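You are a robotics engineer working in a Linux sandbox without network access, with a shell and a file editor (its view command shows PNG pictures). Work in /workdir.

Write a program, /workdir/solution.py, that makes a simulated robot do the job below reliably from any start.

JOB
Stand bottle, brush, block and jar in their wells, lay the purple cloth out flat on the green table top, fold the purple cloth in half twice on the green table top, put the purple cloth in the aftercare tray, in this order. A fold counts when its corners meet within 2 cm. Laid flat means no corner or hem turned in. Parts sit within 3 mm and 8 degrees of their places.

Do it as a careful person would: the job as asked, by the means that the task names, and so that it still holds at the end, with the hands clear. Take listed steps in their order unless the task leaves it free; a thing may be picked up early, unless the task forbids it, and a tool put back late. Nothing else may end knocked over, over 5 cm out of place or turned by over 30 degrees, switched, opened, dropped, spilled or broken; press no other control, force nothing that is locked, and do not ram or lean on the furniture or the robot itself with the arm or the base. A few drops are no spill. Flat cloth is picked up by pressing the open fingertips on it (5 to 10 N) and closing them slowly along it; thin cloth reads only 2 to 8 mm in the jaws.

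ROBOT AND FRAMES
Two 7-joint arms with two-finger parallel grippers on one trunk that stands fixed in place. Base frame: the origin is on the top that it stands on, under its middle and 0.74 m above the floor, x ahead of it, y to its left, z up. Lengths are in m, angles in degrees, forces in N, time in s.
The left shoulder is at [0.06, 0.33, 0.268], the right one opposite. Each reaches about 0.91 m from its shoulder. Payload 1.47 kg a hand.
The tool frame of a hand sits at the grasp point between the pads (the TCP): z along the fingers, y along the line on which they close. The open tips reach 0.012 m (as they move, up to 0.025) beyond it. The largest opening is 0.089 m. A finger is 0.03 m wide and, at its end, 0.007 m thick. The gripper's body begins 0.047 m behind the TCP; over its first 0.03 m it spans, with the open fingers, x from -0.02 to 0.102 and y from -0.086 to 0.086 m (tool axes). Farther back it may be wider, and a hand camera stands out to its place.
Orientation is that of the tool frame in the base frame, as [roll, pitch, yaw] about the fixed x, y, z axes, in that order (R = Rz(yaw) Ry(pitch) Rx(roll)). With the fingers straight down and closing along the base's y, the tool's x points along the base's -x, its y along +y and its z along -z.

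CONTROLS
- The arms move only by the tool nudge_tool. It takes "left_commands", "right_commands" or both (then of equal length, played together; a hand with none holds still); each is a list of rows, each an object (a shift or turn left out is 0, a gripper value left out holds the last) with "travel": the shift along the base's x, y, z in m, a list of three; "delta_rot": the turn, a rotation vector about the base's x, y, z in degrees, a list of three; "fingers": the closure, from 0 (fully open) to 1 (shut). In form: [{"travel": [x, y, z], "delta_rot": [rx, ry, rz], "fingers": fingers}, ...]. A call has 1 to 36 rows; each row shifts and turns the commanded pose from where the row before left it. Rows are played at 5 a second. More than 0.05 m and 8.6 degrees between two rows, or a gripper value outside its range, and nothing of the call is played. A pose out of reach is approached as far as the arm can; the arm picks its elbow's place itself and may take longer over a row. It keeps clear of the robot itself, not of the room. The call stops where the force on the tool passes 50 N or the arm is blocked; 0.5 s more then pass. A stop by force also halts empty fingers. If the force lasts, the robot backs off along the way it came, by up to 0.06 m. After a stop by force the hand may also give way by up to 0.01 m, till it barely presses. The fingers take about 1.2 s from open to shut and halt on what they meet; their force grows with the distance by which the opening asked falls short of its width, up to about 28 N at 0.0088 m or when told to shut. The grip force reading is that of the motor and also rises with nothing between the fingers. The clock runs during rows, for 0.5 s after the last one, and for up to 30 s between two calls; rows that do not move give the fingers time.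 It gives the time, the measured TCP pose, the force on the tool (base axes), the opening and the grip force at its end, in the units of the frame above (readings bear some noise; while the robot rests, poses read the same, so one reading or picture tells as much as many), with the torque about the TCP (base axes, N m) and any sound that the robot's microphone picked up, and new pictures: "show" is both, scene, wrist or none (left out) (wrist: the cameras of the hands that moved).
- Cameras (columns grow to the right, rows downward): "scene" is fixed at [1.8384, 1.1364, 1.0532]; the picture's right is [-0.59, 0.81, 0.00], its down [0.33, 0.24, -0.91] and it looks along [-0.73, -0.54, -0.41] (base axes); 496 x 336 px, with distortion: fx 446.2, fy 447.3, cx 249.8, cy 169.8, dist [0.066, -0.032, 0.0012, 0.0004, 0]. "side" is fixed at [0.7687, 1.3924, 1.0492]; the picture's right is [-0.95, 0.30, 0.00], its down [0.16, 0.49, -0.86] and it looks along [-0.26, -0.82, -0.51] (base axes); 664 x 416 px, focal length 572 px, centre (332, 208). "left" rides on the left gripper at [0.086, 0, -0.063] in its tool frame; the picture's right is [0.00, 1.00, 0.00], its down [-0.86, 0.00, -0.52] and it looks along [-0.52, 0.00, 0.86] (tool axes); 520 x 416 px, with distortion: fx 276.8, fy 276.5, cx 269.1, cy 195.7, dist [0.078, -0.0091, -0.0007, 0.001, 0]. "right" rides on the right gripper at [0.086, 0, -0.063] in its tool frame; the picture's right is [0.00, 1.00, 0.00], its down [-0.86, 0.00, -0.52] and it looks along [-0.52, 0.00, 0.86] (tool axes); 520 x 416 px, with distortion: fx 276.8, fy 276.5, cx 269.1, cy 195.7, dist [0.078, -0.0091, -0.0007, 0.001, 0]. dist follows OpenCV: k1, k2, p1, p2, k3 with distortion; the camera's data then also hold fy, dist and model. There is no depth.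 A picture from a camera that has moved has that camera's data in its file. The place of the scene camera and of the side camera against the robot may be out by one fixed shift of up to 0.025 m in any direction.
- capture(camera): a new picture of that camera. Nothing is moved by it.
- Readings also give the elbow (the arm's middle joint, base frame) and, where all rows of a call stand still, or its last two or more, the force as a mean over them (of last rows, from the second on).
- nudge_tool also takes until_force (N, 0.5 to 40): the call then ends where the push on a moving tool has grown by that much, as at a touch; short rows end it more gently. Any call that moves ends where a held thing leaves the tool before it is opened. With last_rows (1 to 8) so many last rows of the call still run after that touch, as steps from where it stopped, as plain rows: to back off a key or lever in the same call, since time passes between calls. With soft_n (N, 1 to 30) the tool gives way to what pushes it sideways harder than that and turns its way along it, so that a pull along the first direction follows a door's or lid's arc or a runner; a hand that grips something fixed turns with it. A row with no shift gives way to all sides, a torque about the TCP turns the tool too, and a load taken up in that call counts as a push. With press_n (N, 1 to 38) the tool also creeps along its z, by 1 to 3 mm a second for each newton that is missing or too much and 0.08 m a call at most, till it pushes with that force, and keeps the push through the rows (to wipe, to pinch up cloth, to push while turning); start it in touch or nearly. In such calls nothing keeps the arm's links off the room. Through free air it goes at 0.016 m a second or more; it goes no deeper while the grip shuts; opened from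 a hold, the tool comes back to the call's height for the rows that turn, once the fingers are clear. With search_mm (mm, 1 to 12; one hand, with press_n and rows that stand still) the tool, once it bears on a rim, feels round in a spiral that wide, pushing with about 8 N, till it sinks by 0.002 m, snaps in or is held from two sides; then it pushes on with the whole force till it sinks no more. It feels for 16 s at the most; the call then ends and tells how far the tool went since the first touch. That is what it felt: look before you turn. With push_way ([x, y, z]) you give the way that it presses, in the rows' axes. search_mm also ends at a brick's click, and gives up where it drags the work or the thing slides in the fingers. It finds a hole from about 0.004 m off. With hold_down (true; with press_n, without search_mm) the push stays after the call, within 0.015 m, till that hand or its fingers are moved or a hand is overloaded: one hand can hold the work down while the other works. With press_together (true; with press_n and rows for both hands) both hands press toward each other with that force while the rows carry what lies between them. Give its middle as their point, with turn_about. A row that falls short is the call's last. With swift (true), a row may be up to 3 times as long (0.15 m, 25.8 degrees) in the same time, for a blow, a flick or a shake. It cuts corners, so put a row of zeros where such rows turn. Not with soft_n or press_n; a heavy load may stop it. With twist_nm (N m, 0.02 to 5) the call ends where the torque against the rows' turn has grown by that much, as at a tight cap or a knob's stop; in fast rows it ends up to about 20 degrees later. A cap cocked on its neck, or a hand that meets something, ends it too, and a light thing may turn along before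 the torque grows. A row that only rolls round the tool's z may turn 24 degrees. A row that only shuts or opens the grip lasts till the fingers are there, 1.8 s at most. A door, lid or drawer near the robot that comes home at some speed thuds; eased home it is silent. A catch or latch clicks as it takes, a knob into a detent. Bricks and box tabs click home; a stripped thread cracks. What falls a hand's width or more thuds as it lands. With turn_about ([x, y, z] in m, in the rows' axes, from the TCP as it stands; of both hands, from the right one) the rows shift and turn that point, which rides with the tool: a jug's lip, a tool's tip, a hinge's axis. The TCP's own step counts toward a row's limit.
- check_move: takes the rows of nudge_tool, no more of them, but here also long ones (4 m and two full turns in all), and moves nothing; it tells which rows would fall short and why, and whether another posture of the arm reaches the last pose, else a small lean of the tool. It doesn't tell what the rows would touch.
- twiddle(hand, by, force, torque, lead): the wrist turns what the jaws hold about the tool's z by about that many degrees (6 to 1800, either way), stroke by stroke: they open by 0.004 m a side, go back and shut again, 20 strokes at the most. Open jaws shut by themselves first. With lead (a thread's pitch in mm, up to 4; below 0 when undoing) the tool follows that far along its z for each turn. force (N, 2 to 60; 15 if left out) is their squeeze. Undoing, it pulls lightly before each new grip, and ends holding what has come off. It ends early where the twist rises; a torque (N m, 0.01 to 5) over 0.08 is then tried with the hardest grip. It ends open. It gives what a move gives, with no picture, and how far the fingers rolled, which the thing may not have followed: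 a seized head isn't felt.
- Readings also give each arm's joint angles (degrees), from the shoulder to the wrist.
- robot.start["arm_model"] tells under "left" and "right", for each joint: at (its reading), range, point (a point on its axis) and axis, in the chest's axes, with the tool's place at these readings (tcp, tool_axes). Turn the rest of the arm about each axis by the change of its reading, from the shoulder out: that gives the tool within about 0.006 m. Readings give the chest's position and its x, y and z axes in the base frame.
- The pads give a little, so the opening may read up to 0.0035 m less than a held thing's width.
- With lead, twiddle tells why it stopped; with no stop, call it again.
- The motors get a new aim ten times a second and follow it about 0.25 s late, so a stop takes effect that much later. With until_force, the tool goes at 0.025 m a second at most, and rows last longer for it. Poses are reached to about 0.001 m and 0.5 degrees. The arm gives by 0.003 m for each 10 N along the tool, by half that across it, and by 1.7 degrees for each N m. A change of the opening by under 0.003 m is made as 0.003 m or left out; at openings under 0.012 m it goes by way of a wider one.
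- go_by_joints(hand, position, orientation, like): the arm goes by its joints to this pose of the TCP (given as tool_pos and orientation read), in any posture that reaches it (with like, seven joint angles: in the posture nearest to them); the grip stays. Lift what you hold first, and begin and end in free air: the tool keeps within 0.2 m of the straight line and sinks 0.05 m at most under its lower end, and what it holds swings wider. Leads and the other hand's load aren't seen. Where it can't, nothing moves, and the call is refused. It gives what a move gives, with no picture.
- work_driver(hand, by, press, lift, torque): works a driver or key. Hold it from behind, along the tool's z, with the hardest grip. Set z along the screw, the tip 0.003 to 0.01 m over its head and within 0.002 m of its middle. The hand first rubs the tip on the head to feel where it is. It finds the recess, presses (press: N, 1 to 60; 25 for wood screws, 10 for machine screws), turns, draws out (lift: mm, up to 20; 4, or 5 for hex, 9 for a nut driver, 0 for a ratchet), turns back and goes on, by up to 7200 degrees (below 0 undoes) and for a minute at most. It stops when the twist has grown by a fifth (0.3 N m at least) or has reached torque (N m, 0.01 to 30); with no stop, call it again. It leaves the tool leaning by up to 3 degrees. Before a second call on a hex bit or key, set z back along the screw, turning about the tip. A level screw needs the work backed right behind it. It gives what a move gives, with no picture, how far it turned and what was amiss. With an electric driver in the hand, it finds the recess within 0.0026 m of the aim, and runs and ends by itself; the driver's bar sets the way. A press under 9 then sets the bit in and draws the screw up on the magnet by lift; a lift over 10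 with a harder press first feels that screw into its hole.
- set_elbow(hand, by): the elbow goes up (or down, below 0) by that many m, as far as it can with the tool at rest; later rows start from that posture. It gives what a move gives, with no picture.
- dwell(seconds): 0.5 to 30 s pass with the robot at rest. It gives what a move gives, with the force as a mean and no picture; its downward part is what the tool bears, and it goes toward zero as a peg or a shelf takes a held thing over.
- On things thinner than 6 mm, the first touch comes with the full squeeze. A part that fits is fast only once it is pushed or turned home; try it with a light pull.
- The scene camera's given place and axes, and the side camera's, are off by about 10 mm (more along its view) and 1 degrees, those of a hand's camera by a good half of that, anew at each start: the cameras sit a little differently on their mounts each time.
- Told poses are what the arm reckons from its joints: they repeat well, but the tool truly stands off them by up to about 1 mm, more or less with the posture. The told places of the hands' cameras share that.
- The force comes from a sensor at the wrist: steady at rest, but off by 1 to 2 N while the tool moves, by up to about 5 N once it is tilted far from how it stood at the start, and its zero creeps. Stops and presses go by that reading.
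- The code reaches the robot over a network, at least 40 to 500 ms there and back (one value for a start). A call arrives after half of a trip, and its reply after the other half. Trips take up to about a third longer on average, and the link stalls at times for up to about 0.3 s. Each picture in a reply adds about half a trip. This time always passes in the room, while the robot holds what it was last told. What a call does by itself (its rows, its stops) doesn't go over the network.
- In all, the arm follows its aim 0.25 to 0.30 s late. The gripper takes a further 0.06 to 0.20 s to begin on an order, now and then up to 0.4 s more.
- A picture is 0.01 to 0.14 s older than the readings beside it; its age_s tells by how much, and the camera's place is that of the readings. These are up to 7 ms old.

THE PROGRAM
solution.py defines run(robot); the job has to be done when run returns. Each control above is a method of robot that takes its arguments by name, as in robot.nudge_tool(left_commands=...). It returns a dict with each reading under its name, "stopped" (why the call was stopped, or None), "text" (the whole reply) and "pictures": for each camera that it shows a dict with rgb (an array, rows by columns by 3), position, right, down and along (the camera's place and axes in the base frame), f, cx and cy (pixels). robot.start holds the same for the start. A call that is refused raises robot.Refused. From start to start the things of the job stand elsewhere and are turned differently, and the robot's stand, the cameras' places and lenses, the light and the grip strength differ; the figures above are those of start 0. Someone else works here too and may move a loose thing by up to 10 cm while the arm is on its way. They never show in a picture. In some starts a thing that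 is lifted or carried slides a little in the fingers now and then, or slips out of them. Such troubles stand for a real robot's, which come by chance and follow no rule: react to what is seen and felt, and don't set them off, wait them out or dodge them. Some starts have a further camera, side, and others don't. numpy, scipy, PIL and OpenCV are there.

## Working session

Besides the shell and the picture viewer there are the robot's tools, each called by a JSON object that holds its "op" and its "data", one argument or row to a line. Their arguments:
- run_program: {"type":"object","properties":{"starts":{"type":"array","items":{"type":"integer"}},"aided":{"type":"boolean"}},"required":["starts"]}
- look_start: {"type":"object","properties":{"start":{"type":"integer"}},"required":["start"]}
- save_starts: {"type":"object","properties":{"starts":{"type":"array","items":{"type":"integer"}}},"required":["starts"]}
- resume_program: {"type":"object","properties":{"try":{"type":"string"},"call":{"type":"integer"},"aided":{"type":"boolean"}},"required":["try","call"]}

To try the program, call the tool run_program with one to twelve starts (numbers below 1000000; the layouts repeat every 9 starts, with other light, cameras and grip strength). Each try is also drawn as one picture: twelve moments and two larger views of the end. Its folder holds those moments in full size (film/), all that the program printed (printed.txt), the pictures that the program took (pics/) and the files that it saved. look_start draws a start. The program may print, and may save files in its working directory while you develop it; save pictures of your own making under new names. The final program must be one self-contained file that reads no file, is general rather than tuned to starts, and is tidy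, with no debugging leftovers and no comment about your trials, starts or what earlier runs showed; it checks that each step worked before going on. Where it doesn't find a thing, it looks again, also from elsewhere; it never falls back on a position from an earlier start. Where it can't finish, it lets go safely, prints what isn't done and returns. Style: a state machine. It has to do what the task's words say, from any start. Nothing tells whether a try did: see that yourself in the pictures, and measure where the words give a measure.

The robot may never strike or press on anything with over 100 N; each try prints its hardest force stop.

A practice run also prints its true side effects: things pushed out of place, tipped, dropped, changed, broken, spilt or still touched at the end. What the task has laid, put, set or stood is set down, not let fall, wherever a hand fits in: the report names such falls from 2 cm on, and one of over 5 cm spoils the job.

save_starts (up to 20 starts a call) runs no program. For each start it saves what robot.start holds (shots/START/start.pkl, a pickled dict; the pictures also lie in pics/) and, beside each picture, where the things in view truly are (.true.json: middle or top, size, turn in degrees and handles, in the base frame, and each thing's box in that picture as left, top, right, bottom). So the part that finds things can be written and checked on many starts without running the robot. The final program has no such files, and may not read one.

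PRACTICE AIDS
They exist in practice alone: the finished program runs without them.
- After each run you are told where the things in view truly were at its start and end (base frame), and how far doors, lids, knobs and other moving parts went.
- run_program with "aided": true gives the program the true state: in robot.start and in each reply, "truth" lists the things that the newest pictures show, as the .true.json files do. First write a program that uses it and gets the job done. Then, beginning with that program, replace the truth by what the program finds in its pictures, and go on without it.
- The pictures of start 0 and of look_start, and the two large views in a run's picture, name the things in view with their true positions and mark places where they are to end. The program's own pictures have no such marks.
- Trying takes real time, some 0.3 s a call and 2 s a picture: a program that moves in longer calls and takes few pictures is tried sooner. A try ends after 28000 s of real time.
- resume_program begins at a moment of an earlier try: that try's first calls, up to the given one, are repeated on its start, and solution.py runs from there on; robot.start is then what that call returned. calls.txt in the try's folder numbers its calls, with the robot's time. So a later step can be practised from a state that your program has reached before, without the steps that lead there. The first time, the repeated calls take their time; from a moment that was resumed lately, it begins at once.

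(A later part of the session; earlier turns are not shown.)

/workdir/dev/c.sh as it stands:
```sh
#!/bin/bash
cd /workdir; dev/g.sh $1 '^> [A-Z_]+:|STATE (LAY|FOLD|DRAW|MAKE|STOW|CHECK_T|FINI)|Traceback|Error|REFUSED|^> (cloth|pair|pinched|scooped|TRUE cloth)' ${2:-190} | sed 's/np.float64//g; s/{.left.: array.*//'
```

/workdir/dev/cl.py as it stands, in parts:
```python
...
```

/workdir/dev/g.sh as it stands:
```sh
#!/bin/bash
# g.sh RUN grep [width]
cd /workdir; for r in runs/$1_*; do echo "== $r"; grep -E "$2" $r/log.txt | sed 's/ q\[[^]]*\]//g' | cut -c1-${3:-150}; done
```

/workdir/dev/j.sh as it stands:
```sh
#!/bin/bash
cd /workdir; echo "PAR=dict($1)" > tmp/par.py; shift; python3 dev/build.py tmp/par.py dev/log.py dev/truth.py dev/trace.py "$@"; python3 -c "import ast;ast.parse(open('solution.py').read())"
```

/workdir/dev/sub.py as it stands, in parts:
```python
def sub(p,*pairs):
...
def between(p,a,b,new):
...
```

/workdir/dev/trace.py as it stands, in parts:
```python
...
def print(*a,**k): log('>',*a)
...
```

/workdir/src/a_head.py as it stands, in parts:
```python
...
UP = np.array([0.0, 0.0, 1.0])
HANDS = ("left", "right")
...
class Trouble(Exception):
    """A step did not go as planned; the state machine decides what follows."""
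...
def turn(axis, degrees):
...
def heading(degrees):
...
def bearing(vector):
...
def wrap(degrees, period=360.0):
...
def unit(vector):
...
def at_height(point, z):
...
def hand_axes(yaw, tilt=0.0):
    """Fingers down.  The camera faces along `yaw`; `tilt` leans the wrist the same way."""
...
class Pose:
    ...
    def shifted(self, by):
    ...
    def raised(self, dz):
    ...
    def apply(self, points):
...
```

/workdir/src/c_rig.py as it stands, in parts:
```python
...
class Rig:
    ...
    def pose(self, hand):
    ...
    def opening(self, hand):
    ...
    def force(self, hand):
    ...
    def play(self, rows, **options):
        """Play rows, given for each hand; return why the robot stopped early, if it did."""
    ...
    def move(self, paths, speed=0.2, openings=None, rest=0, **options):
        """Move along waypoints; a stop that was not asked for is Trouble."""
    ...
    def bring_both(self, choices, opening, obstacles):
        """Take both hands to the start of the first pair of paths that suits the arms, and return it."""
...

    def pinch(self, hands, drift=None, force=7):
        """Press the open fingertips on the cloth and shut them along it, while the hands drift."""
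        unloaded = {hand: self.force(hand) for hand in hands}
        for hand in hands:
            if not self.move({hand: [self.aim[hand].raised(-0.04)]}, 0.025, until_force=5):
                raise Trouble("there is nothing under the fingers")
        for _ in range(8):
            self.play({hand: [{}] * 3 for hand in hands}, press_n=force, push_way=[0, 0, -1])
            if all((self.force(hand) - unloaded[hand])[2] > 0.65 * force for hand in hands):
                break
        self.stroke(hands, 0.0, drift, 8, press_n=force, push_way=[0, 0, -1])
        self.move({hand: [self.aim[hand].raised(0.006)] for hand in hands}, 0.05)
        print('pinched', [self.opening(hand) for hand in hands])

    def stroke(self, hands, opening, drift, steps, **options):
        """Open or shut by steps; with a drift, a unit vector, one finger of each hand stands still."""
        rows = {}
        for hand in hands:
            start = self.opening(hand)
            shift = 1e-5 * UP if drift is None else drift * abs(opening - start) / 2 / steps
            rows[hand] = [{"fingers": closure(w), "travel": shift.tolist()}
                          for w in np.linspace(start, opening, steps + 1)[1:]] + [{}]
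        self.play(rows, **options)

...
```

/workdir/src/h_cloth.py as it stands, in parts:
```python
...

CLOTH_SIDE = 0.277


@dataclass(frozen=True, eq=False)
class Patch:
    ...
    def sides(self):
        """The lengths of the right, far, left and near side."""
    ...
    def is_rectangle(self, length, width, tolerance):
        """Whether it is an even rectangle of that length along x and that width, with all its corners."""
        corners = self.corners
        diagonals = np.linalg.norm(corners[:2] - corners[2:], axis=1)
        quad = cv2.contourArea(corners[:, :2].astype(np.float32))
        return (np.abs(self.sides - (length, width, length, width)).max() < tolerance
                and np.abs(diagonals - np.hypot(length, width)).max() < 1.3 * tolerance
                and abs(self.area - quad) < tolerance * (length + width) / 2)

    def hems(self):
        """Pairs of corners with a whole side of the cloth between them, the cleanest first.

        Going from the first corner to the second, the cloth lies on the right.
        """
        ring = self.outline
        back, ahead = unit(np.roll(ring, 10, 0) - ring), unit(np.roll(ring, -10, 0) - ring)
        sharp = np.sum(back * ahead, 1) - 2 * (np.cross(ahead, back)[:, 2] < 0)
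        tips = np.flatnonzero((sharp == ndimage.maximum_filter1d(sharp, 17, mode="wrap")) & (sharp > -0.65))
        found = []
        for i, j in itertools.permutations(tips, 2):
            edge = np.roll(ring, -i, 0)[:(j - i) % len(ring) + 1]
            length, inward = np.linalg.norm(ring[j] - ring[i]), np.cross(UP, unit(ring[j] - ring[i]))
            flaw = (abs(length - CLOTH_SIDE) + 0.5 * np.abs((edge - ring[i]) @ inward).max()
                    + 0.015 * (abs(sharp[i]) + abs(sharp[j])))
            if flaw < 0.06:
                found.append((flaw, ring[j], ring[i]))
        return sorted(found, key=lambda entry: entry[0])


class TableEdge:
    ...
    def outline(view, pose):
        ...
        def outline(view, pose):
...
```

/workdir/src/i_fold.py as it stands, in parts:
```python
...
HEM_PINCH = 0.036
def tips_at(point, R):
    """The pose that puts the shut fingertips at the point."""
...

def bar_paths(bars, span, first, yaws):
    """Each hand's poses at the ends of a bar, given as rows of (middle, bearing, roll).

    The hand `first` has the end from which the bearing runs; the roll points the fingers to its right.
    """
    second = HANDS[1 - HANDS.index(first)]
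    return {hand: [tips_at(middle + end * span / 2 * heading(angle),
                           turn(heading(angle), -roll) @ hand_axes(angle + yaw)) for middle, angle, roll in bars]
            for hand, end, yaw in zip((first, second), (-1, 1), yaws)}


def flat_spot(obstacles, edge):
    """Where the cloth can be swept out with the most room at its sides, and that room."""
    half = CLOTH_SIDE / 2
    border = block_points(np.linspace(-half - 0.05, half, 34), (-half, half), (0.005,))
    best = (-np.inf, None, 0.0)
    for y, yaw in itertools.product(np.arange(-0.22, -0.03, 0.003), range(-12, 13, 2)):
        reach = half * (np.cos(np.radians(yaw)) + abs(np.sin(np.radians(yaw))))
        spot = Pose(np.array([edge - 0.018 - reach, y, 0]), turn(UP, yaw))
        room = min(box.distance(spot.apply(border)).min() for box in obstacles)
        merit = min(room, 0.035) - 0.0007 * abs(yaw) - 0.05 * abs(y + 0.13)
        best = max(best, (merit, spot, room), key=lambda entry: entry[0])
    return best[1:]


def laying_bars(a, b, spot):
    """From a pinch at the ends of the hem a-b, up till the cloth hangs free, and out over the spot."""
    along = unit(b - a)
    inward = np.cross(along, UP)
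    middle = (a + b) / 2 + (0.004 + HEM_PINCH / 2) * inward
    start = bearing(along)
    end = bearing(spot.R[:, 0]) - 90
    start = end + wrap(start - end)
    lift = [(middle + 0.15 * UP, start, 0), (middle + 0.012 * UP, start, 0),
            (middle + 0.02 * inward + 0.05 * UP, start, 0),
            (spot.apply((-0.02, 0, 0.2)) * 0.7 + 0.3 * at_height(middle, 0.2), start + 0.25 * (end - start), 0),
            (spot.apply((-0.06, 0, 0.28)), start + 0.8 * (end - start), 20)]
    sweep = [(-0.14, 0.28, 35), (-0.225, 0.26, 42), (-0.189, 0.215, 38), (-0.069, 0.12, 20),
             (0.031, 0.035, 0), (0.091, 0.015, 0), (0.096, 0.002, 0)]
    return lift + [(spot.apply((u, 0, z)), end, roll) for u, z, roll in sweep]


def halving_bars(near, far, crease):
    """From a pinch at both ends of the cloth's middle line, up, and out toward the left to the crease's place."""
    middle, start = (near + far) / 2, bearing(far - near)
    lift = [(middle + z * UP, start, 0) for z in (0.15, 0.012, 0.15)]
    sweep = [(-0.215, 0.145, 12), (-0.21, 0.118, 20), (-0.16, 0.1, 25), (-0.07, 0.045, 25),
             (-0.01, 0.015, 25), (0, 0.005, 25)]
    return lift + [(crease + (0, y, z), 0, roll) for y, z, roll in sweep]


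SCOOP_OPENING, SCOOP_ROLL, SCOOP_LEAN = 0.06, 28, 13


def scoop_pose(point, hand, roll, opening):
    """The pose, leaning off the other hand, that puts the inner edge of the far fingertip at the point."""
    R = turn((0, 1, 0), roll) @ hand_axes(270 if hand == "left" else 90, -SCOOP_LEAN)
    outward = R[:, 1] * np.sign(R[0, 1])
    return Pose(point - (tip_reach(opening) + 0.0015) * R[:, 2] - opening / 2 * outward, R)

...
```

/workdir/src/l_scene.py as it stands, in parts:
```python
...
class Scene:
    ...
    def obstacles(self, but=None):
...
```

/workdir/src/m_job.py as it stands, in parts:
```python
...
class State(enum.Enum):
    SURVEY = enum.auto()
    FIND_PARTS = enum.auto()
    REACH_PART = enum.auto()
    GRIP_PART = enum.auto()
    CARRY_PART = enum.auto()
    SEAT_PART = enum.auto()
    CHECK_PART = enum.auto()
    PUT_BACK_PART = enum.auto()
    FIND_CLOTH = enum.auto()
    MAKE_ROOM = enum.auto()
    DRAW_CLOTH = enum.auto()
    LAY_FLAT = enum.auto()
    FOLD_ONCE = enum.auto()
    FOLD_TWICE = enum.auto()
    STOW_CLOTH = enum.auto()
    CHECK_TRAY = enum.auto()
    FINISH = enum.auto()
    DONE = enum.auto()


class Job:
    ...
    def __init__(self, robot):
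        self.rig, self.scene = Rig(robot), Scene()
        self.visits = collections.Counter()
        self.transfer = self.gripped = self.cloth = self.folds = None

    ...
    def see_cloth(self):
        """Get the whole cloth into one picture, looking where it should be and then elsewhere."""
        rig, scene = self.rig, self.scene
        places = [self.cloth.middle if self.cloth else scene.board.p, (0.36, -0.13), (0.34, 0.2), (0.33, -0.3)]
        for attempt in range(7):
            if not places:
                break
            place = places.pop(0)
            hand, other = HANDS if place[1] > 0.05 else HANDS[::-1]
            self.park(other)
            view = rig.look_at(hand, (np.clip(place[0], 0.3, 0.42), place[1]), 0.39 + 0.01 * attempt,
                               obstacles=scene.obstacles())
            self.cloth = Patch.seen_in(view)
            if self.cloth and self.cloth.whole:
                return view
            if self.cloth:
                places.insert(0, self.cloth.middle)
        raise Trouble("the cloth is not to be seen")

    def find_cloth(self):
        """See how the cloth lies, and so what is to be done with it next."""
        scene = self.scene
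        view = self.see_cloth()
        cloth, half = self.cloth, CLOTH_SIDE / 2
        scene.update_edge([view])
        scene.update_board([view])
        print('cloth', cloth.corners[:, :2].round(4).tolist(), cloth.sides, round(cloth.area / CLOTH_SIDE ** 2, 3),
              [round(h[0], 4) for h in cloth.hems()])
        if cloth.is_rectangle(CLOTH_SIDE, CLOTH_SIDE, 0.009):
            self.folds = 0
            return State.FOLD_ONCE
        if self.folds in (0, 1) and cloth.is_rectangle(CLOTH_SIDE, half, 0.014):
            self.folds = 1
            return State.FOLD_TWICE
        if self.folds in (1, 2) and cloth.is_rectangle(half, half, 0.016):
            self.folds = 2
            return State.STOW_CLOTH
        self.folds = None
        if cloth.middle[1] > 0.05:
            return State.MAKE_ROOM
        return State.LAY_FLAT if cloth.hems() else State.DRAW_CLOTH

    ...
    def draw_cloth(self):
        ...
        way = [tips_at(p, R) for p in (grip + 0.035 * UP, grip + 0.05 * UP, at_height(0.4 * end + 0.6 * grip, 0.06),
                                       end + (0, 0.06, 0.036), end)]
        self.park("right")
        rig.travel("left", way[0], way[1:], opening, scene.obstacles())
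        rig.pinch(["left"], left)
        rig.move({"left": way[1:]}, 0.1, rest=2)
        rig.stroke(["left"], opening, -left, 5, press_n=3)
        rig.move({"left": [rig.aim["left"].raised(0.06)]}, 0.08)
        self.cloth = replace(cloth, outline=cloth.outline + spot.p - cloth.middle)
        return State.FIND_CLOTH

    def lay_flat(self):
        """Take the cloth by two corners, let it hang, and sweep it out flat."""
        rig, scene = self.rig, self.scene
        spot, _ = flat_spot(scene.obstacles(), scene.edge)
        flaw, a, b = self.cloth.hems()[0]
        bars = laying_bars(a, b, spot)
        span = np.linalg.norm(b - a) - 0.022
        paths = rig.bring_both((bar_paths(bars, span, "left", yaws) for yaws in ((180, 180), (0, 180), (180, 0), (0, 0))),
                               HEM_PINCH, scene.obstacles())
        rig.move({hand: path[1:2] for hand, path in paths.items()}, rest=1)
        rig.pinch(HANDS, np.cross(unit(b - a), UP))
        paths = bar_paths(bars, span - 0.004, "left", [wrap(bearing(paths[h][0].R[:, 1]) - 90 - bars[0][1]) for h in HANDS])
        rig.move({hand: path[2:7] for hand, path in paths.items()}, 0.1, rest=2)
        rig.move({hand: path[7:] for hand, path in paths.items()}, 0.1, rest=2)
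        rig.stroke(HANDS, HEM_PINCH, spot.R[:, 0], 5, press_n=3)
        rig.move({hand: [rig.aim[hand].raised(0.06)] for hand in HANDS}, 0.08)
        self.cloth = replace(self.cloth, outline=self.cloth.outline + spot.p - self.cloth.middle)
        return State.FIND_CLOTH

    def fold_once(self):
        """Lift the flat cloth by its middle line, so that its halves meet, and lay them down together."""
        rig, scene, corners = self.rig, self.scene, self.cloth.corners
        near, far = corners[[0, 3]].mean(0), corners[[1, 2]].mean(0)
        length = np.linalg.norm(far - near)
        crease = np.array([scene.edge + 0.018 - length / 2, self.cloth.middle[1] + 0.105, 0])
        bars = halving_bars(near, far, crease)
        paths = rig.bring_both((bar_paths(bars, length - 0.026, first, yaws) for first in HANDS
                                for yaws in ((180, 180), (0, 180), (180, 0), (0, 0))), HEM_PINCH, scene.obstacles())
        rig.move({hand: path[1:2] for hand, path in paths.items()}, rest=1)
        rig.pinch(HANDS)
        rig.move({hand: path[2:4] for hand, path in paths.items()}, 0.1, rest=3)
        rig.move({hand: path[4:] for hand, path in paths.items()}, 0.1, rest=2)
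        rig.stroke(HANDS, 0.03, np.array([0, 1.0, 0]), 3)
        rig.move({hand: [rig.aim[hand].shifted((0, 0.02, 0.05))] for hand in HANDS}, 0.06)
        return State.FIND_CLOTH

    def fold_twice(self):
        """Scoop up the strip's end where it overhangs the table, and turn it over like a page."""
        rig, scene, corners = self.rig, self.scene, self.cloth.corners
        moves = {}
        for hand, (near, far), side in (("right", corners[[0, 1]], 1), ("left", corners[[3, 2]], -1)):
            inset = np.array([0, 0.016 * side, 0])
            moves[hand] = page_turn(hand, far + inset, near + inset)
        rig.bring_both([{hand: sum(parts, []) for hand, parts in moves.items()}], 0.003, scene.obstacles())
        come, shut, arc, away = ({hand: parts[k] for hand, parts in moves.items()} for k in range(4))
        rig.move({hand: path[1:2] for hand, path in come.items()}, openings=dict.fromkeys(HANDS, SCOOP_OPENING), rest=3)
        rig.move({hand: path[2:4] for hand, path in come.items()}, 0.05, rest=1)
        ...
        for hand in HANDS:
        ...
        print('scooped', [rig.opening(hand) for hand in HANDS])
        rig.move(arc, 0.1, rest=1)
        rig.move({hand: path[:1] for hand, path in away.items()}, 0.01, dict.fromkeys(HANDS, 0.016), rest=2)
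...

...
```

View /workdir/tmp/m.png

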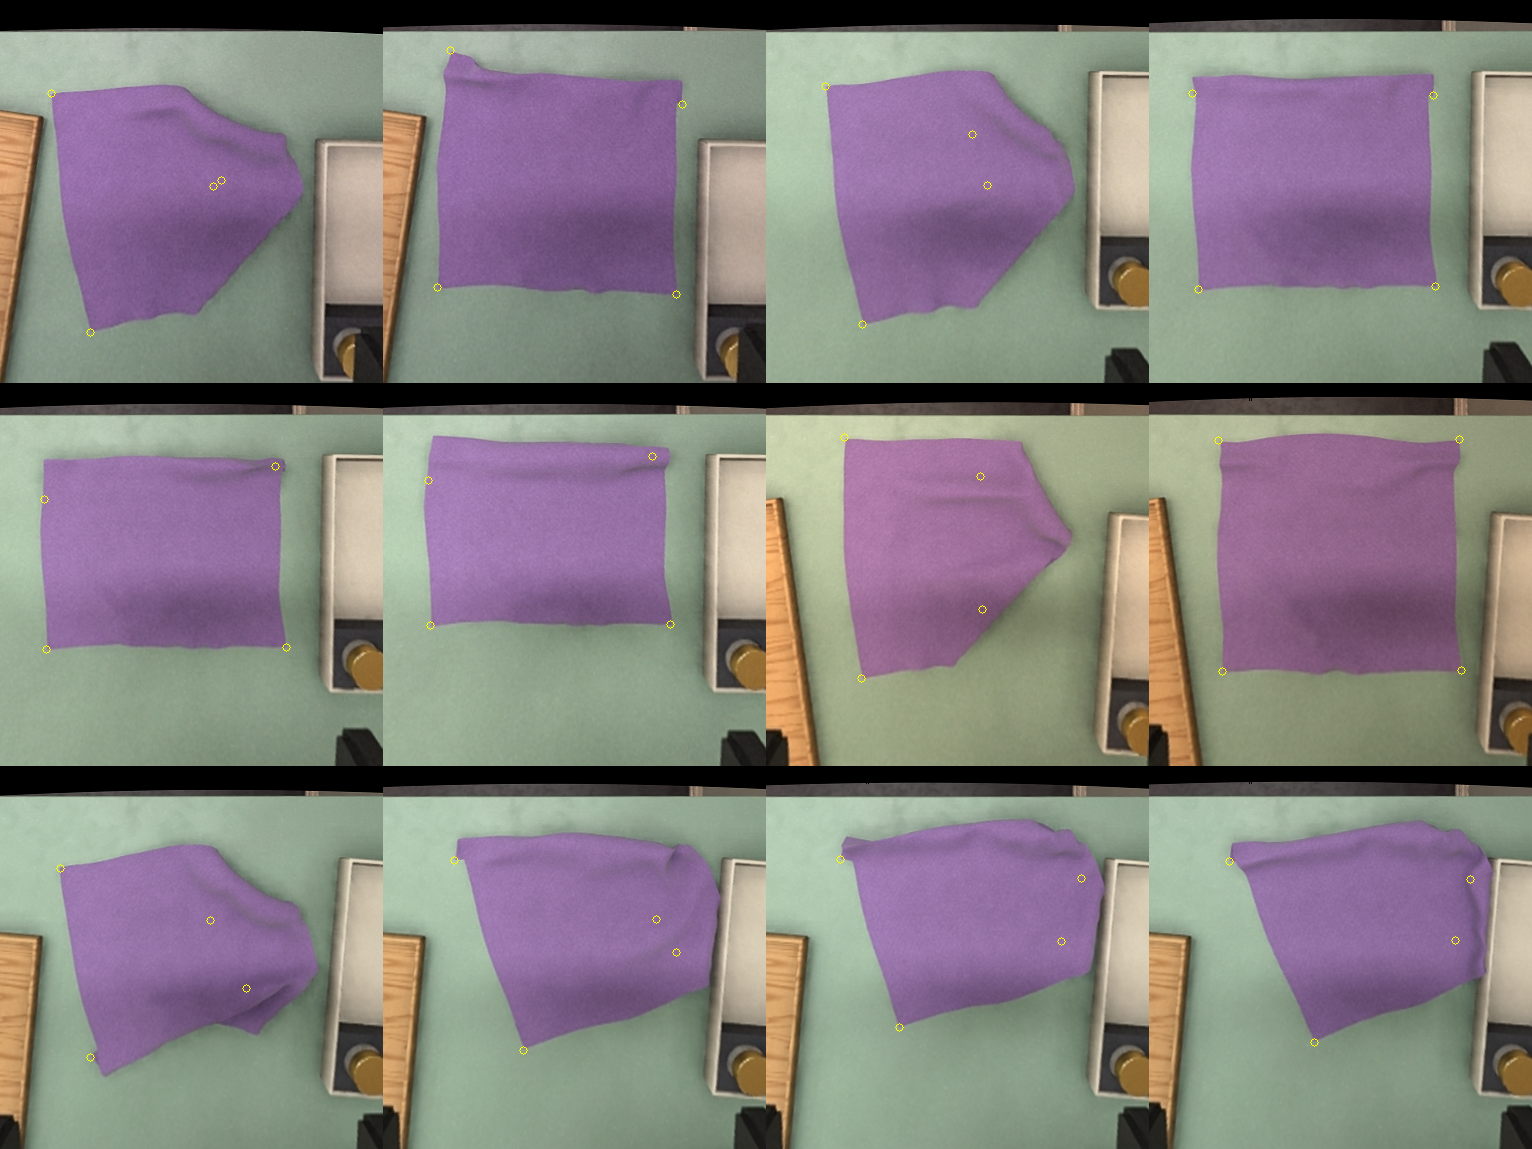

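```bash
cd /workdir && cat > tmp/e.py <<'E'
exec(open('/workdir/dev/sub.py').read())
between('i_fold.py','def bar_paths','def flat_spot','''def bar_paths(bars, first, yaws):
    """Each hand's poses at the ends of a bar, given as rows of (middle, bearing, roll, length).

    The hand `first` has the end from which the bearing runs; the roll points the fingers to its right.
    """
    second = HANDS[1 - HANDS.index(first)]
    return {hand: [tips_at(middle + end * length / 2 * heading(angle),
                           turn(heading(angle), -roll) @ hand_axes(angle + yaw))
                   for middle, angle, roll, length in bars]
            for hand, end, yaw in zip((first, second), (-1, 1), yaws)}


def ways_to_hold(bars, firsts=("left",)):
    """The paths for a bar, with each hand's camera facing either way along it."""
    return (bar_paths(bars, first, yaws) for first in firsts for yaws in ((180, 180), (0, 180), (180, 0), (0, 0)))


''')
between('i_fold.py','def laying_bars','SCOOP_OPENING, SCOOP_ROLL','''def laying_bars(a, b, spot):
    """From a pinch at the ends of the hem a-b, up till the cloth hangs free, and out over the table's edge."""
    inward = np.cross(unit(b - a), UP)
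    middle, span = (a + b) / 2 + (0.004 + HEM_PINCH / 2) * inward, np.linalg.norm(b - a) - 0.022
    end = bearing(spot.R[:, 0]) - 90
    twist = wrap(bearing(b - a) - end)
    twist = twist if abs(twist) < 115 else wrap(twist + 180)
    pinch = [(middle + z * UP, end + twist, 0, span) for z in (0.15, 0.012)]
    lift = [(middle + 0.02 * inward + 0.05 * UP, end + twist, 0),
            (0.7 * spot.apply((0, 0, 0.2)) + 0.3 * at_height(middle, 0.2), end + 0.75 * twist, 0),
            (spot.apply((-0.02, 0, 0.28)), end + 0.2 * twist, 15)]
    sweep = [(-0.09, 0.28, 28), (-0.165, 0.26, 35), (-0.129, 0.215, 32), (-0.009, 0.12, 15),
             (0.091, 0.04, 0), (0.172, 0.01, 0)]
    return pinch + [(*bar, span - 0.004) for bar in lift + [(spot.apply((u, 0, z)), end, roll) for u, z, roll in sweep]]


def pulling_bars(left, right, spot):
    """From fingertips on the near corners of a cloth that overhangs the far edge, back to the spot."""
    span, start = np.linalg.norm(right - left) - 0.044, bearing(right - left)
    middle = (left + right) / 2 + 0.013 * heading(start + 90)
    return ([(middle + z * UP, start, 0, span) for z in (0.15, 0.012, 0.001)]
            + [(spot.apply((0.013 - CLOTH_SIDE / 2, 0, 0.001)), bearing(spot.R[:, 0]) - 90, 0, span + 0.002)])


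def halving_bars(near, far, crease):
    """From a pinch at both ends of the cloth's middle line, up, and out toward the left to the crease's place."""
    middle, start, span = (near + far) / 2, bearing(far - near), np.linalg.norm(far - near) - 0.022
    lift = [(middle + z * UP, start, 0, span) for z in (0.15, 0.012, 0.15)]
    sweep = [(-0.215, 0.145, 12), (-0.21, 0.118, 20), (-0.16, 0.1, 25), (-0.07, 0.045, 25),
             (-0.01, 0.015, 25), (0, 0.005, 25)]
    return lift + [(crease + (0, y, z), 0, roll, span) for y, z, roll in sweep]


''')
between('m_job.py','    def lay_flat','    def fold_once','''    def lay_flat(self):
        """Take the cloth by two corners, let it hang, and sweep it out till that hem hangs over the table's edge."""
        rig, scene = self.rig, self.scene
        spot, _ = flat_spot(scene.obstacles(), scene.edge)
        hems = self.cloth.hems(self.trailing)[:3]
        paths = rig.bring_both((paths for a, b in hems for paths in ways_to_hold(laying_bars(a, b, spot))),
                               HEM_PINCH, scene.obstacles())
        inward = unit(sum(path[2].p - path[1].p for path in paths.values()) * (1, 1, 0))
        rig.move({hand: path[1:2] for hand, path in paths.items()}, rest=1)
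        rig.pinch(HANDS, inward)
        rig.carry({hand: path[2:7] for hand, path in paths.items()})
        rig.carry({hand: path[7:] for hand, path in paths.items()})
        rig.stroke(HANDS, 0.05, spot.R[:, 0], 4)
        rig.move({hand: [rig.aim[hand].shifted((0.01, 0, 0.06))] for hand in HANDS}, 0.08)
        self.expected, self.trailing = spot.p, -spot.R[:, 0]
        return State.FIND_CLOTH

    def pull_back(self):
        """Press on the near corners and slide the cloth back onto the table, which smooths its far hem."""
        rig, scene, corners = self.rig, self.scene, self.cloth.corners
        spot, _ = flat_spot(scene.obstacles(), scene.edge)
        paths = rig.bring_both(ways_to_hold(pulling_bars(corners[3], corners[0], spot)), 0.003, scene.obstacles())
        rig.move({hand: path[1:2] for hand, path in paths.items()}, rest=1)
        rig.slide({hand: path[3] for hand, path in paths.items()})
        self.expected = spot.p
        return State.FIND_CLOTH

''')
sub('m_job.py',("    LAY_FLAT = enum.auto()\n","    LAY_FLAT = enum.auto()\n    PULL_BACK = enum.auto()\n"),
("self.transfer = self.gripped = self.cloth = self.folds = None","self.transfer = self.gripped = self.cloth = self.folds = self.expected = None\n        self.trailing = np.array([0, 1.0, 0])"),
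("places = [self.cloth.middle if self.cloth else scene.board.p,","places = [scene.board.p if self.expected is None else self.expected,"),
("            if self.cloth and self.cloth.whole:\n","            if self.cloth and self.cloth.whole:\n                self.expected = self.cloth.middle\n"),
("        self.cloth = replace(cloth, outline=cloth.outline + spot.p - cloth.middle)\n","        self.expected, self.trailing = spot.p, left\n"),
("              [round(h[0], 4) for h in cloth.hems()])","              round(cloth.outline[:, 0].max() - scene.edge, 4))"),
("        return State.LAY_FLAT if cloth.hems() else State.DRAW_CLOTH","        if cloth.outline[:, 0].max() > scene.edge - 0.004 and cloth.sides[3] > 0.17:\n            return State.PULL_BACK\n        return State.LAY_FLAT if cloth.hems(self.trailing) else State.DRAW_CLOTH"),
("cloth.is_rectangle(CLOTH_SIDE, CLOTH_SIDE, 0.009)","cloth.is_rectangle(CLOTH_SIDE, CLOTH_SIDE, 0.008)"),
('''        paths = rig.bring_both((bar_paths(bars, length - 0.026, first, yaws) for first in HANDS
                                for yaws in ((180, 180), (0, 180), (180, 0), (0, 0))), HEM_PINCH, scene.obstacles())
''','''        paths = rig.bring_both(ways_to_hold(bars, HANDS), HEM_PINCH, scene.obstacles())
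'''),
('''        rig.move({hand: path[2:4] for hand, path in paths.items()}, 0.1, rest=3)
        rig.move({hand: path[4:] for hand, path in paths.items()}, 0.1, rest=2)
''','''        rig.carry({hand: path[2:4] for hand, path in paths.items()})
        rig.carry({hand: path[4:] for hand, path in paths.items()})
'''),
("        rig.move(arc, 0.1, rest=1)","        rig.carry(arc)"))
sub('h_cloth.py',("    def hems(self):","    def hems(self, facing):"),
("the cleanest first.\n","the likeliest first.\n\n        A side is likelier the cleaner it is, and the more it looks along `facing`."),
("                    + 0.015 * (abs(sharp[i]) + abs(sharp[j])))\n            if flaw < 0.06:","                    + 0.015 * (abs(sharp[i]) + abs(sharp[j])) + 0.008 * (1 + inward @ facing))\n            if flaw < 0.09 and 0.17 < length < CLOTH_SIDE + 0.015:"),
("        return sorted(found, key=lambda entry: entry[0])","        print('hems', [(round(f, 3), a[:2].round(3).tolist(), b[:2].round(3).tolist()) for f, a, b in sorted(found, key=lambda entry: entry[0])[:3]])\n        return [ends for _, *ends in sorted(found, key=lambda entry: entry[0])]"),
("        return (np.abs(self.sides - (length, width, length, width)).max() < tolerance\n                and np.abs(diagonals - np.hypot(length, width)).max() < 1.3 * tolerance",
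 "        length, width = length - BLUR, width - BLUR\n        return (np.abs(self.sides - (length, width, length, width)).max() < tolerance\n                and np.abs(diagonals - np.hypot(length, width)).max() < 1.3 * tolerance"),
("CLOTH_SIDE = 0.277\n","CLOTH_SIDE = 0.277\nBLUR = 0.004  # what the rounding of its corners in a picture takes off a side\n"))
between('c_rig.py','    def pinch(self','    def stroke','''    def press(self, hands, force):
        """Set the fingertips down, one hand after the other, till they push with about that force."""
        unloaded = {hand: self.force(hand) for hand in hands}
        for hand in hands:
            if not self.move({hand: [self.aim[hand].raised(-0.04)]}, 0.025, until_force=0.7 * force):
                raise Trouble("there is nothing under the fingers")
        for _ in range(8):
            self.play({hand: [{}] * 3 for hand in hands}, press_n=force, push_way=[0, 0, -1])
            if all((self.force(hand) - unloaded[hand])[2] > 0.65 * force for hand in hands):
                break

    def slide(self, goals, force=5):
        """Press the fingertips on the cloth, slide it along the table with them, and lift off."""
        self.press(list(goals), force)
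        level = {hand: [Pose(at_height(goal.p, self.aim[hand].p[2]), goal.R)] for hand, goal in goals.items()}
        self.move(level, 0.04, rest=1, press_n=force, push_way=[0, 0, -1])
        self.move({hand: [self.aim[hand].raised(0.05)] for hand in goals}, 0.08)

    def pinch(self, hands, drift=None, force=7):
        """Press the open fingertips on the cloth and shut them along it, while the hands drift."""
        self.press(hands, force)
        self.stroke(hands, 0.0, drift, 8, press_n=force, push_way=[0, 0, -1])
        self.move({hand: [self.aim[hand].raised(0.006)] for hand in hands}, 0.05)
        print('pinched', [self.opening(hand) for hand in hands])
        if min(map(self.opening, hands)) < 0.001:
            raise Trouble("the fingers have not caught the cloth")

    def carry(self, paths, speed=0.1):
        """Move with cloth in the hands.  If one of them loses it, go on, so that the other sets it down."""
        for _ in HANDS:
            try:
                return self.move(paths, speed, rest=2)
            except Trouble:
                if min(map(self.opening, paths)) > 0.001:
                    raise
                misses = np.sum([[np.linalg.norm(pose.p - self.aim[hand].p) for pose in path]
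                                 for hand, path in paths.items()], 0)
                paths = {hand: path[misses.argmin():] for hand, path in paths.items()}
        return self.move(paths, speed, rest=2)

''')
E
python3 tmp/e.py; dev/j.sh ""; sed -i 's/(LAY|FOLD/(LAY|PULL|SHIFT|FOLD/' dev/c.sh
```

```text
(no output)
```

{"op": "resume_program", "data": {
  "try": "058_start21",
  "call": 101,
  "aided": true
}}

```text
start 21: the program ran to its end; ended at 565 s after 139 calls; force stops 0; side effects: none; picture: runs/059_start21/film.png
truly, at the start (base frame, m): aftercare tray middle [0.369, -0.384, 0.014], turned 89.0 degrees; chain wash bottle middle [0.346, -0.155, 0.04], turned 124.0 degrees; chain brush middle [0.2, -0.131, 0.038], turned 78.0 degrees; buffing block middle [0.333, -0.235, 0.03], turned 71.0 degrees; polish jar middle [0.481, -0.157, 0.021], turned 67.0 degrees; purple cloth middle [0.341, 0.231, 0.015], its own corners [[0.459, 0.183, 0.006], [0.465, 0.319, 0.023], [0.198, 0.301, 0.006], [0.205, 0.143, 0.007]], 60% lying open; green table top top [0.185, -0.072, 0.0], turned -90.0 degrees; aftercare tray top [0.401, -0.384, 0.004], turned -91.0 degrees; wooden tray middle [0.303, 0.222, 0.009], turned 91.0 degrees
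truly, at the end (base frame, m): aftercare tray middle [0.369, -0.384, 0.014], turned 89.0 degrees; chain wash bottle middle [0.275, -0.449, 0.044], turned 124.0 degrees; chain brush middle [0.277, -0.408, 0.042], turned 33.0 degrees; buffing block middle [0.277, -0.369, 0.034], turned 89.0 degrees; polish jar middle [0.278, -0.321, 0.025], turned 67.0 degrees; purple cloth middle [0.396, -0.179, 0.01], its own corners [[0.296, -0.227, 0.01], [0.33, -0.143, 0.031], [0.376, -0.221, 0.012], [0.314, -0.251, 0.001]], 29% lying open; green table top top [0.185, -0.072, 0.0], turned -90.0 degrees; aftercare tray top [0.401, -0.384, 0.004], turned -91.0 degrees; wooden tray middle [0.303, 0.222, 0.009], turned 91.0 degrees; battery pack middle [0.27, 0.468, 0.025], turned 90.0 degrees; red lead middle [0.385, 0.538, 0.003]; yellow lead middle [0.465, 0.538, 0.003]; lens stand middle [0.269, 0.57, 0.055], turned 90.0 degrees
```

```bash
cd /workdir; dev/c.sh 059 | head -120
```

```text
== runs/059_start21
> cloth [[0.3375, -0.2584], [0.4971, -0.1784], [0.4799, 0.0101], [0.2094, -0.0332]] [0.1785 0.1894 0.2739 0.2591] 0.793 -0.04
> TRUE cloth [[425, -158, 1], [481, 12, 3], [207, -31, 1], [367, -175, 1]] dist [179, 252, 60, 277, 219, 215] {'lies_open': 0.81}
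STATE LAY_FLAT 270.3 n 23
> pair 0.040449476542365595 
> pinched [0.0025, 0.0025]
> cloth [[0.327, -0.2491], [0.548, -0.2412], [0.557, 0.0229], [0.3214, 0.0209]] [0.2211 0.2642 0.2356 0.27  ] 0.797 0.0134
> TRUE cloth [[325, -250, 1], [554, -246, -51], [559, 30, -41], [320, 22, 3]] dist [235, 367, 272, 276, 360, 243] {'lies_open': 0.86}
STATE PULL_BACK 328.1 n 44
> pair 0.0299650115265995 
> cloth [[0.2499, -0.2468], [0.5221, -0.2469], [0.5196, 0.0282], [0.2486, 0.0263]] [0.2722 0.2752 0.271  0.2731] 0.979 -0.0144
> TRUE cloth [[247, -248, 1], [523, -249, 2], [522, 30, 1], [247, 28, 3]] dist [276, 391, 276, 279, 391, 275] {'lies_open': 1.0}
STATE FOLD_ONCE 368.4 n 62
> pair 0.028125117108054123 
> pinched [0.0028, 0.0025]
> cloth [[0.2897, -0.1254], [0.5669, -0.1261], [0.5621, 0.0122], [0.2912, 0.0109]] [0.2772 0.1384 0.2709 0.1363] 0.493 0.023
> TRUE cloth [[288, -127, 3], [566, -126, 2], [566, -125, -3], [289, -122, 1]] dist [278, 278, 5, 5, 277, 277] {'lies_open': 0.53}
STATE FOLD_TWICE 419.7 n 83
> pair 0.020842680907839202 
> scooped [0.0109, 0.004]
> cloth [[0.3551, 0.1481], [0.417, 0.1609], [0.4155, 0.3735], [0.311, 0.2893]] [0.0632 0.2126 0.1342 0.1479] 0.272 -0.0898
> TRUE cloth [[355, 149, 14], [340, 260, 26], [342, 251, 30], [381, 137, 7]] dist [113, 104, 29, 10, 131, 123] {'lies_open': 0.28}
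STATE MAKE_ROOM 472.4 n 102
STATE DRAW_CLOTH 472.4 n 102
> pinched [0.0015]
> cloth [[0.2986, -0.2091], [0.4067, -0.2593], [0.477, -0.1337], [0.3275, -0.0916]] [0.1192 0.144  0.1553 0.121 ] 0.271 -0.065
> TRUE cloth [[301, -204, 11], [332, -121, 28], [364, -188, 12], [320, -227, 1]] dist [90, 65, 31, 76, 110, 60] {'lies_open': 0.29}
STATE DRAW_CLOTH 502.7 n 113
> pinched [0.0019]
> cloth [[0.2966, -0.231], [0.4125, -0.2778], [0.4739, -0.1478], [0.32, -0.1118]] [0.125  0.1437 0.1581 0.1214] 0.275 -0.0683
> TRUE cloth [[298, -224, 11], [326, -140, 29], [367, -209, 14], [317, -246, 1]] dist [90, 71, 31, 82, 110, 64] {'lies_open': 0.3}
STATE DRAW_CLOTH 533.3 n 125
> pinched [0.0015]
> cloth [[0.2934, -0.2325], [0.4076, -0.2829], [0.4773, -0.1537], [0.3241, -0.1156]] [0.1249 0.1468 0.1579 0.1208] 0.281 -0.063
> TRUE cloth [[296, -227, 10], [330, -143, 31], [376, -221, 12], [314, -251, 1]] dist [93, 80, 31, 93, 113, 70] {'lies_open': 0.29}
STATE DRAW_CLOTH 564.7 n 137
STATE FINISH 564.7 n 137
```

```bash
cd /workdir && sed -n '/STATE FOLD_TWICE/,/STATE MAKE/p' runs/059_start21/log.txt | sed 's/ q\[[^]]*\]//g' | cut -c1-220; python3 dev/cl.py 059_start21:44,62,83,102; cat dev/t_e2.py
```

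```text
STATE FOLD_TWICE 419.7 n 83
> pair 0.020842680907839202 {'left': array([ 25.8818,  30.094 ,   1.7249,  83.8699,  17.8801,  73.204 , 112.739 ]), 'right': array([ 17.0945,  22.4303,  -0.4062,  94.8043,  17.3727,  73.2023, 101.7215])}
  #84 424s nudge  r p[0.5549, -0.1138, 0.1841] F[-0.5, -0.6, -0.6] w0.0043  
  #85 427s go_by  l p[0.4057, 0.1864, 0.22] F[-0.3, -0.6, 0.2] w0.0295  
  #86 430s go_by  l p[0.5492, 0.0011, 0.1826] F[-0.5, -0.1, 0.0] w0.0295  
  #87 431s nudge  l p[0.549, 0.0011, 0.1838] F[-0.1, -0.3, -0.5] w0.0031  
  #88 434s nudge  l p[0.5527, 0.0017, 0.0535] F[0.1, -0.6, 0.3] w0.0605 r p[0.5576, -0.1139, 0.054] F[-0.6, -0.7, -0.4] w0.0605  
  #89 436s nudge  l p[0.5371, 0.0013, 0.0184] F[-0.2, -0.8, -0.2] w0.0605 r p[0.5421, -0.1134, 0.0192] F[-0.5, -0.8, -0.5] w0.0605  
  #90 439s nudge  l p[0.527, 0.0014, 0.0396] F[-0.1, -0.7, 0.3] w0.0605 r p[0.5325, -0.1137, 0.0399] F[-0.8, -0.6, -0.4] w0.0605  
  #91 441s nudge  l p[0.5537, 0.0025, 0.0287] F[-0.2, -1.0, 0.0] w0.0109 r p[0.559, -0.1146, 0.0301] F[-1.0, -0.4, 2.3] w0.0040  
> scooped [0.0109, 0.004]
  #92 447s nudge  l p[0.3146, 0.0009, 0.0403] F[0.2, -0.8, 0.4] w0.0105 r p[0.3134, -0.115, 0.0402] F[-0.3, -0.3, 0.5] w0.0031  
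  #93 454s nudge  l p[0.3099, 0.0004, 0.0402] F[0.0, -0.7, 0.2] w0.0155 r p[0.3088, -0.1145, 0.0401] F[-0.5, -0.7, -0.4] w0.0164  
  #94 457s nudge  l p[0.2795, 0.0008, 0.0809] F[0.0, -0.7, -0.5] w0.0155 r p[0.2778, -0.115, 0.0807] F[-0.5, -0.8, -0.6] w0.0161  
  #95 459s nudge  l p[0.3296, 0.0315, 0.1612] F[-0.2, -0.7, -0.3] w0.0155 r p[0.3281, -0.1456, 0.161] F[-0.5, -0.7, -0.4] w0.0161  
STATE FIND_CLOTH 458.7 n 95
  #96 462s nudge  l p[0.4001, 0.2606, 0.2212] F[-0.1, -0.6, 0.0] w0.0155  
  #97 466s nudge  r p[0.3714, -0.058, 0.3014] F[-0.6, -0.7, -0.6] w0.0883  
  #98 capture right FIND_CLOTH
  #99 469s go_by  r p[0.4002, -0.411, 0.2199] F[-0.6, -0.6, -0.3] w0.0883  
  #100 470s nudge  r p[0.3994, -0.4087, 0.2194] F[-0.5, -0.8, -0.6] w0.0883  
  #101 472s nudge  l p[0.4085, 0.2223, 0.3298] F[-0.1, -0.8, 0.2] w0.0883  
  #102 capture left FIND_CLOTH
> edge 0.0 0 0.5446401167719892
> cloth [[0.3551, 0.1481], [0.417, 0.1609], [0.4155, 0.3735], [0.311, 0.2893]] [0.0632 0.2126 0.1342 0.1479] 0.272 -0.0898
> TRUE cloth [[355, 149, 14], [340, 260, 26], [342, 251, 30], [381, 137, 7]] dist [113, 104, 29, 10, 131, 123] {'lies_open': 0.28}
STATE MAKE_ROOM 472.4 n 102
def run(robot):
    robot=Logged(robot);rig=Rig(robot)
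    show(robot,rig,'start','right')
    C=cl(robot);X=np.array([1.,0,0]);Y=np.array([0,1.,0]);L=PAR.get('L',13);w=PAR.get('w',0.06);r0=PAR.get('r0',28)
    xe=(C[1][0]+C[2][0])/2;yh=(C[1][1]+C[2][1])/2;xn=C[0][0]
    ys={'right':yh+0.016,'left':yh+0.121}
    def B(x,z,r,w,dy=0):
        # x,z: middle of the outer fingertip's inner edge
        out={}
        for h,yaw in (('right',90),('left',270)):
            R=turn(Y,r)@hand_axes(yaw,-L)
            o=R[:,1]*np.sign(R[0,1])
            out[h]=Pose(np.array([x,ys[h]+dy,z])-R[:,2]*(tip_reach(w)+0.0015)-o*w/2,R)
        return out
    d=PAR.get('d',0.015);s,c=np.sin(np.radians(r0)),np.cos(np.radians(r0));x0=xe-d*s-PAR.get('push',0.002);z0=-0.002-d*c
    scoop=[B(x0+0.02,0.15,r0/2,w),B(x0+0.016,0.02,r0,w),B(x0+0.016,z0,r0,w),B(x0,z0,r0,w),B(x0-0.002,z0+0.013,r0,w),B(x0-0.010,z0+0.021,r0,w)]
    shut=[B(x0-0.010,z0+0.021,r0,x) for x in np.linspace(w,0.003,7)[1:]]
    xg=x0-0.010;back=xe-xg-0.003+0.0;xc=(xe+xn)/2;Rr=xg-xc
    arc=[B(xc+Rr*np.cos(np.radians(a)),0.006+0.9*Rr*np.sin(np.radians(a)),r0-(r0+PAR.get('r1',12))*min(1,a/120),0.003) for a in (20,45,70,90,110,135,160)]+[B(xn+PAR.get('short',0.016),0.010,-PAR.get('r1',12),0.003)]
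    P={h:[p[h] for p in scoop+shut+arc] for h in HANDS}
    both_to(rig,P,w)
    rig.move({h:P[h][2:4] for h in HANDS},0.05,rest=1)
    show(robot,rig,'touch','left','right')
    rig.move({h:P[h][4:6] for h in HANDS},0.03,rest=1)
    show(robot,rig,'lifted','left','right')
    rows=rig.rows({h:P[h][6:12] for h in HANDS},0.1)
    for h in HANDS:
        for row,x in zip(rows[h],np.linspace(w,0,7)[1:]): row['fingers']=closure(x)
        rows[h]+=[{}]*2
    rig.play(rows);log('GRIP',[rig.opening(h) for h in HANDS])
    rig.move({h:P[h][12:16] for h in HANDS},0.1,rest=1);log('GRIP',[rig.opening(h) for h in HANDS])
    show(robot,rig,'up','left','right')
    rig.move({h:P[h][16:] for h in HANDS},0.1,rest=1);log('GRIP',[rig.opening(h) for h in HANDS])
    show(robot,rig,'down','left','right');report(robot,'held')
    rig.move({h:[rig.aim[h].shifted(-0.005*X)] for h in HANDS},0.01,openings={h:0.016 for h in HANDS},rest=2)
    rig.move({h:[rig.aim[h].shifted(-0.02*X+0.003*UP),rig.aim[h].shifted(-0.03*X+0.04*UP)] for h in HANDS},0.04,rest=2)
    show(robot,rig,'away','left','right')
    report(robot,PAR)
```

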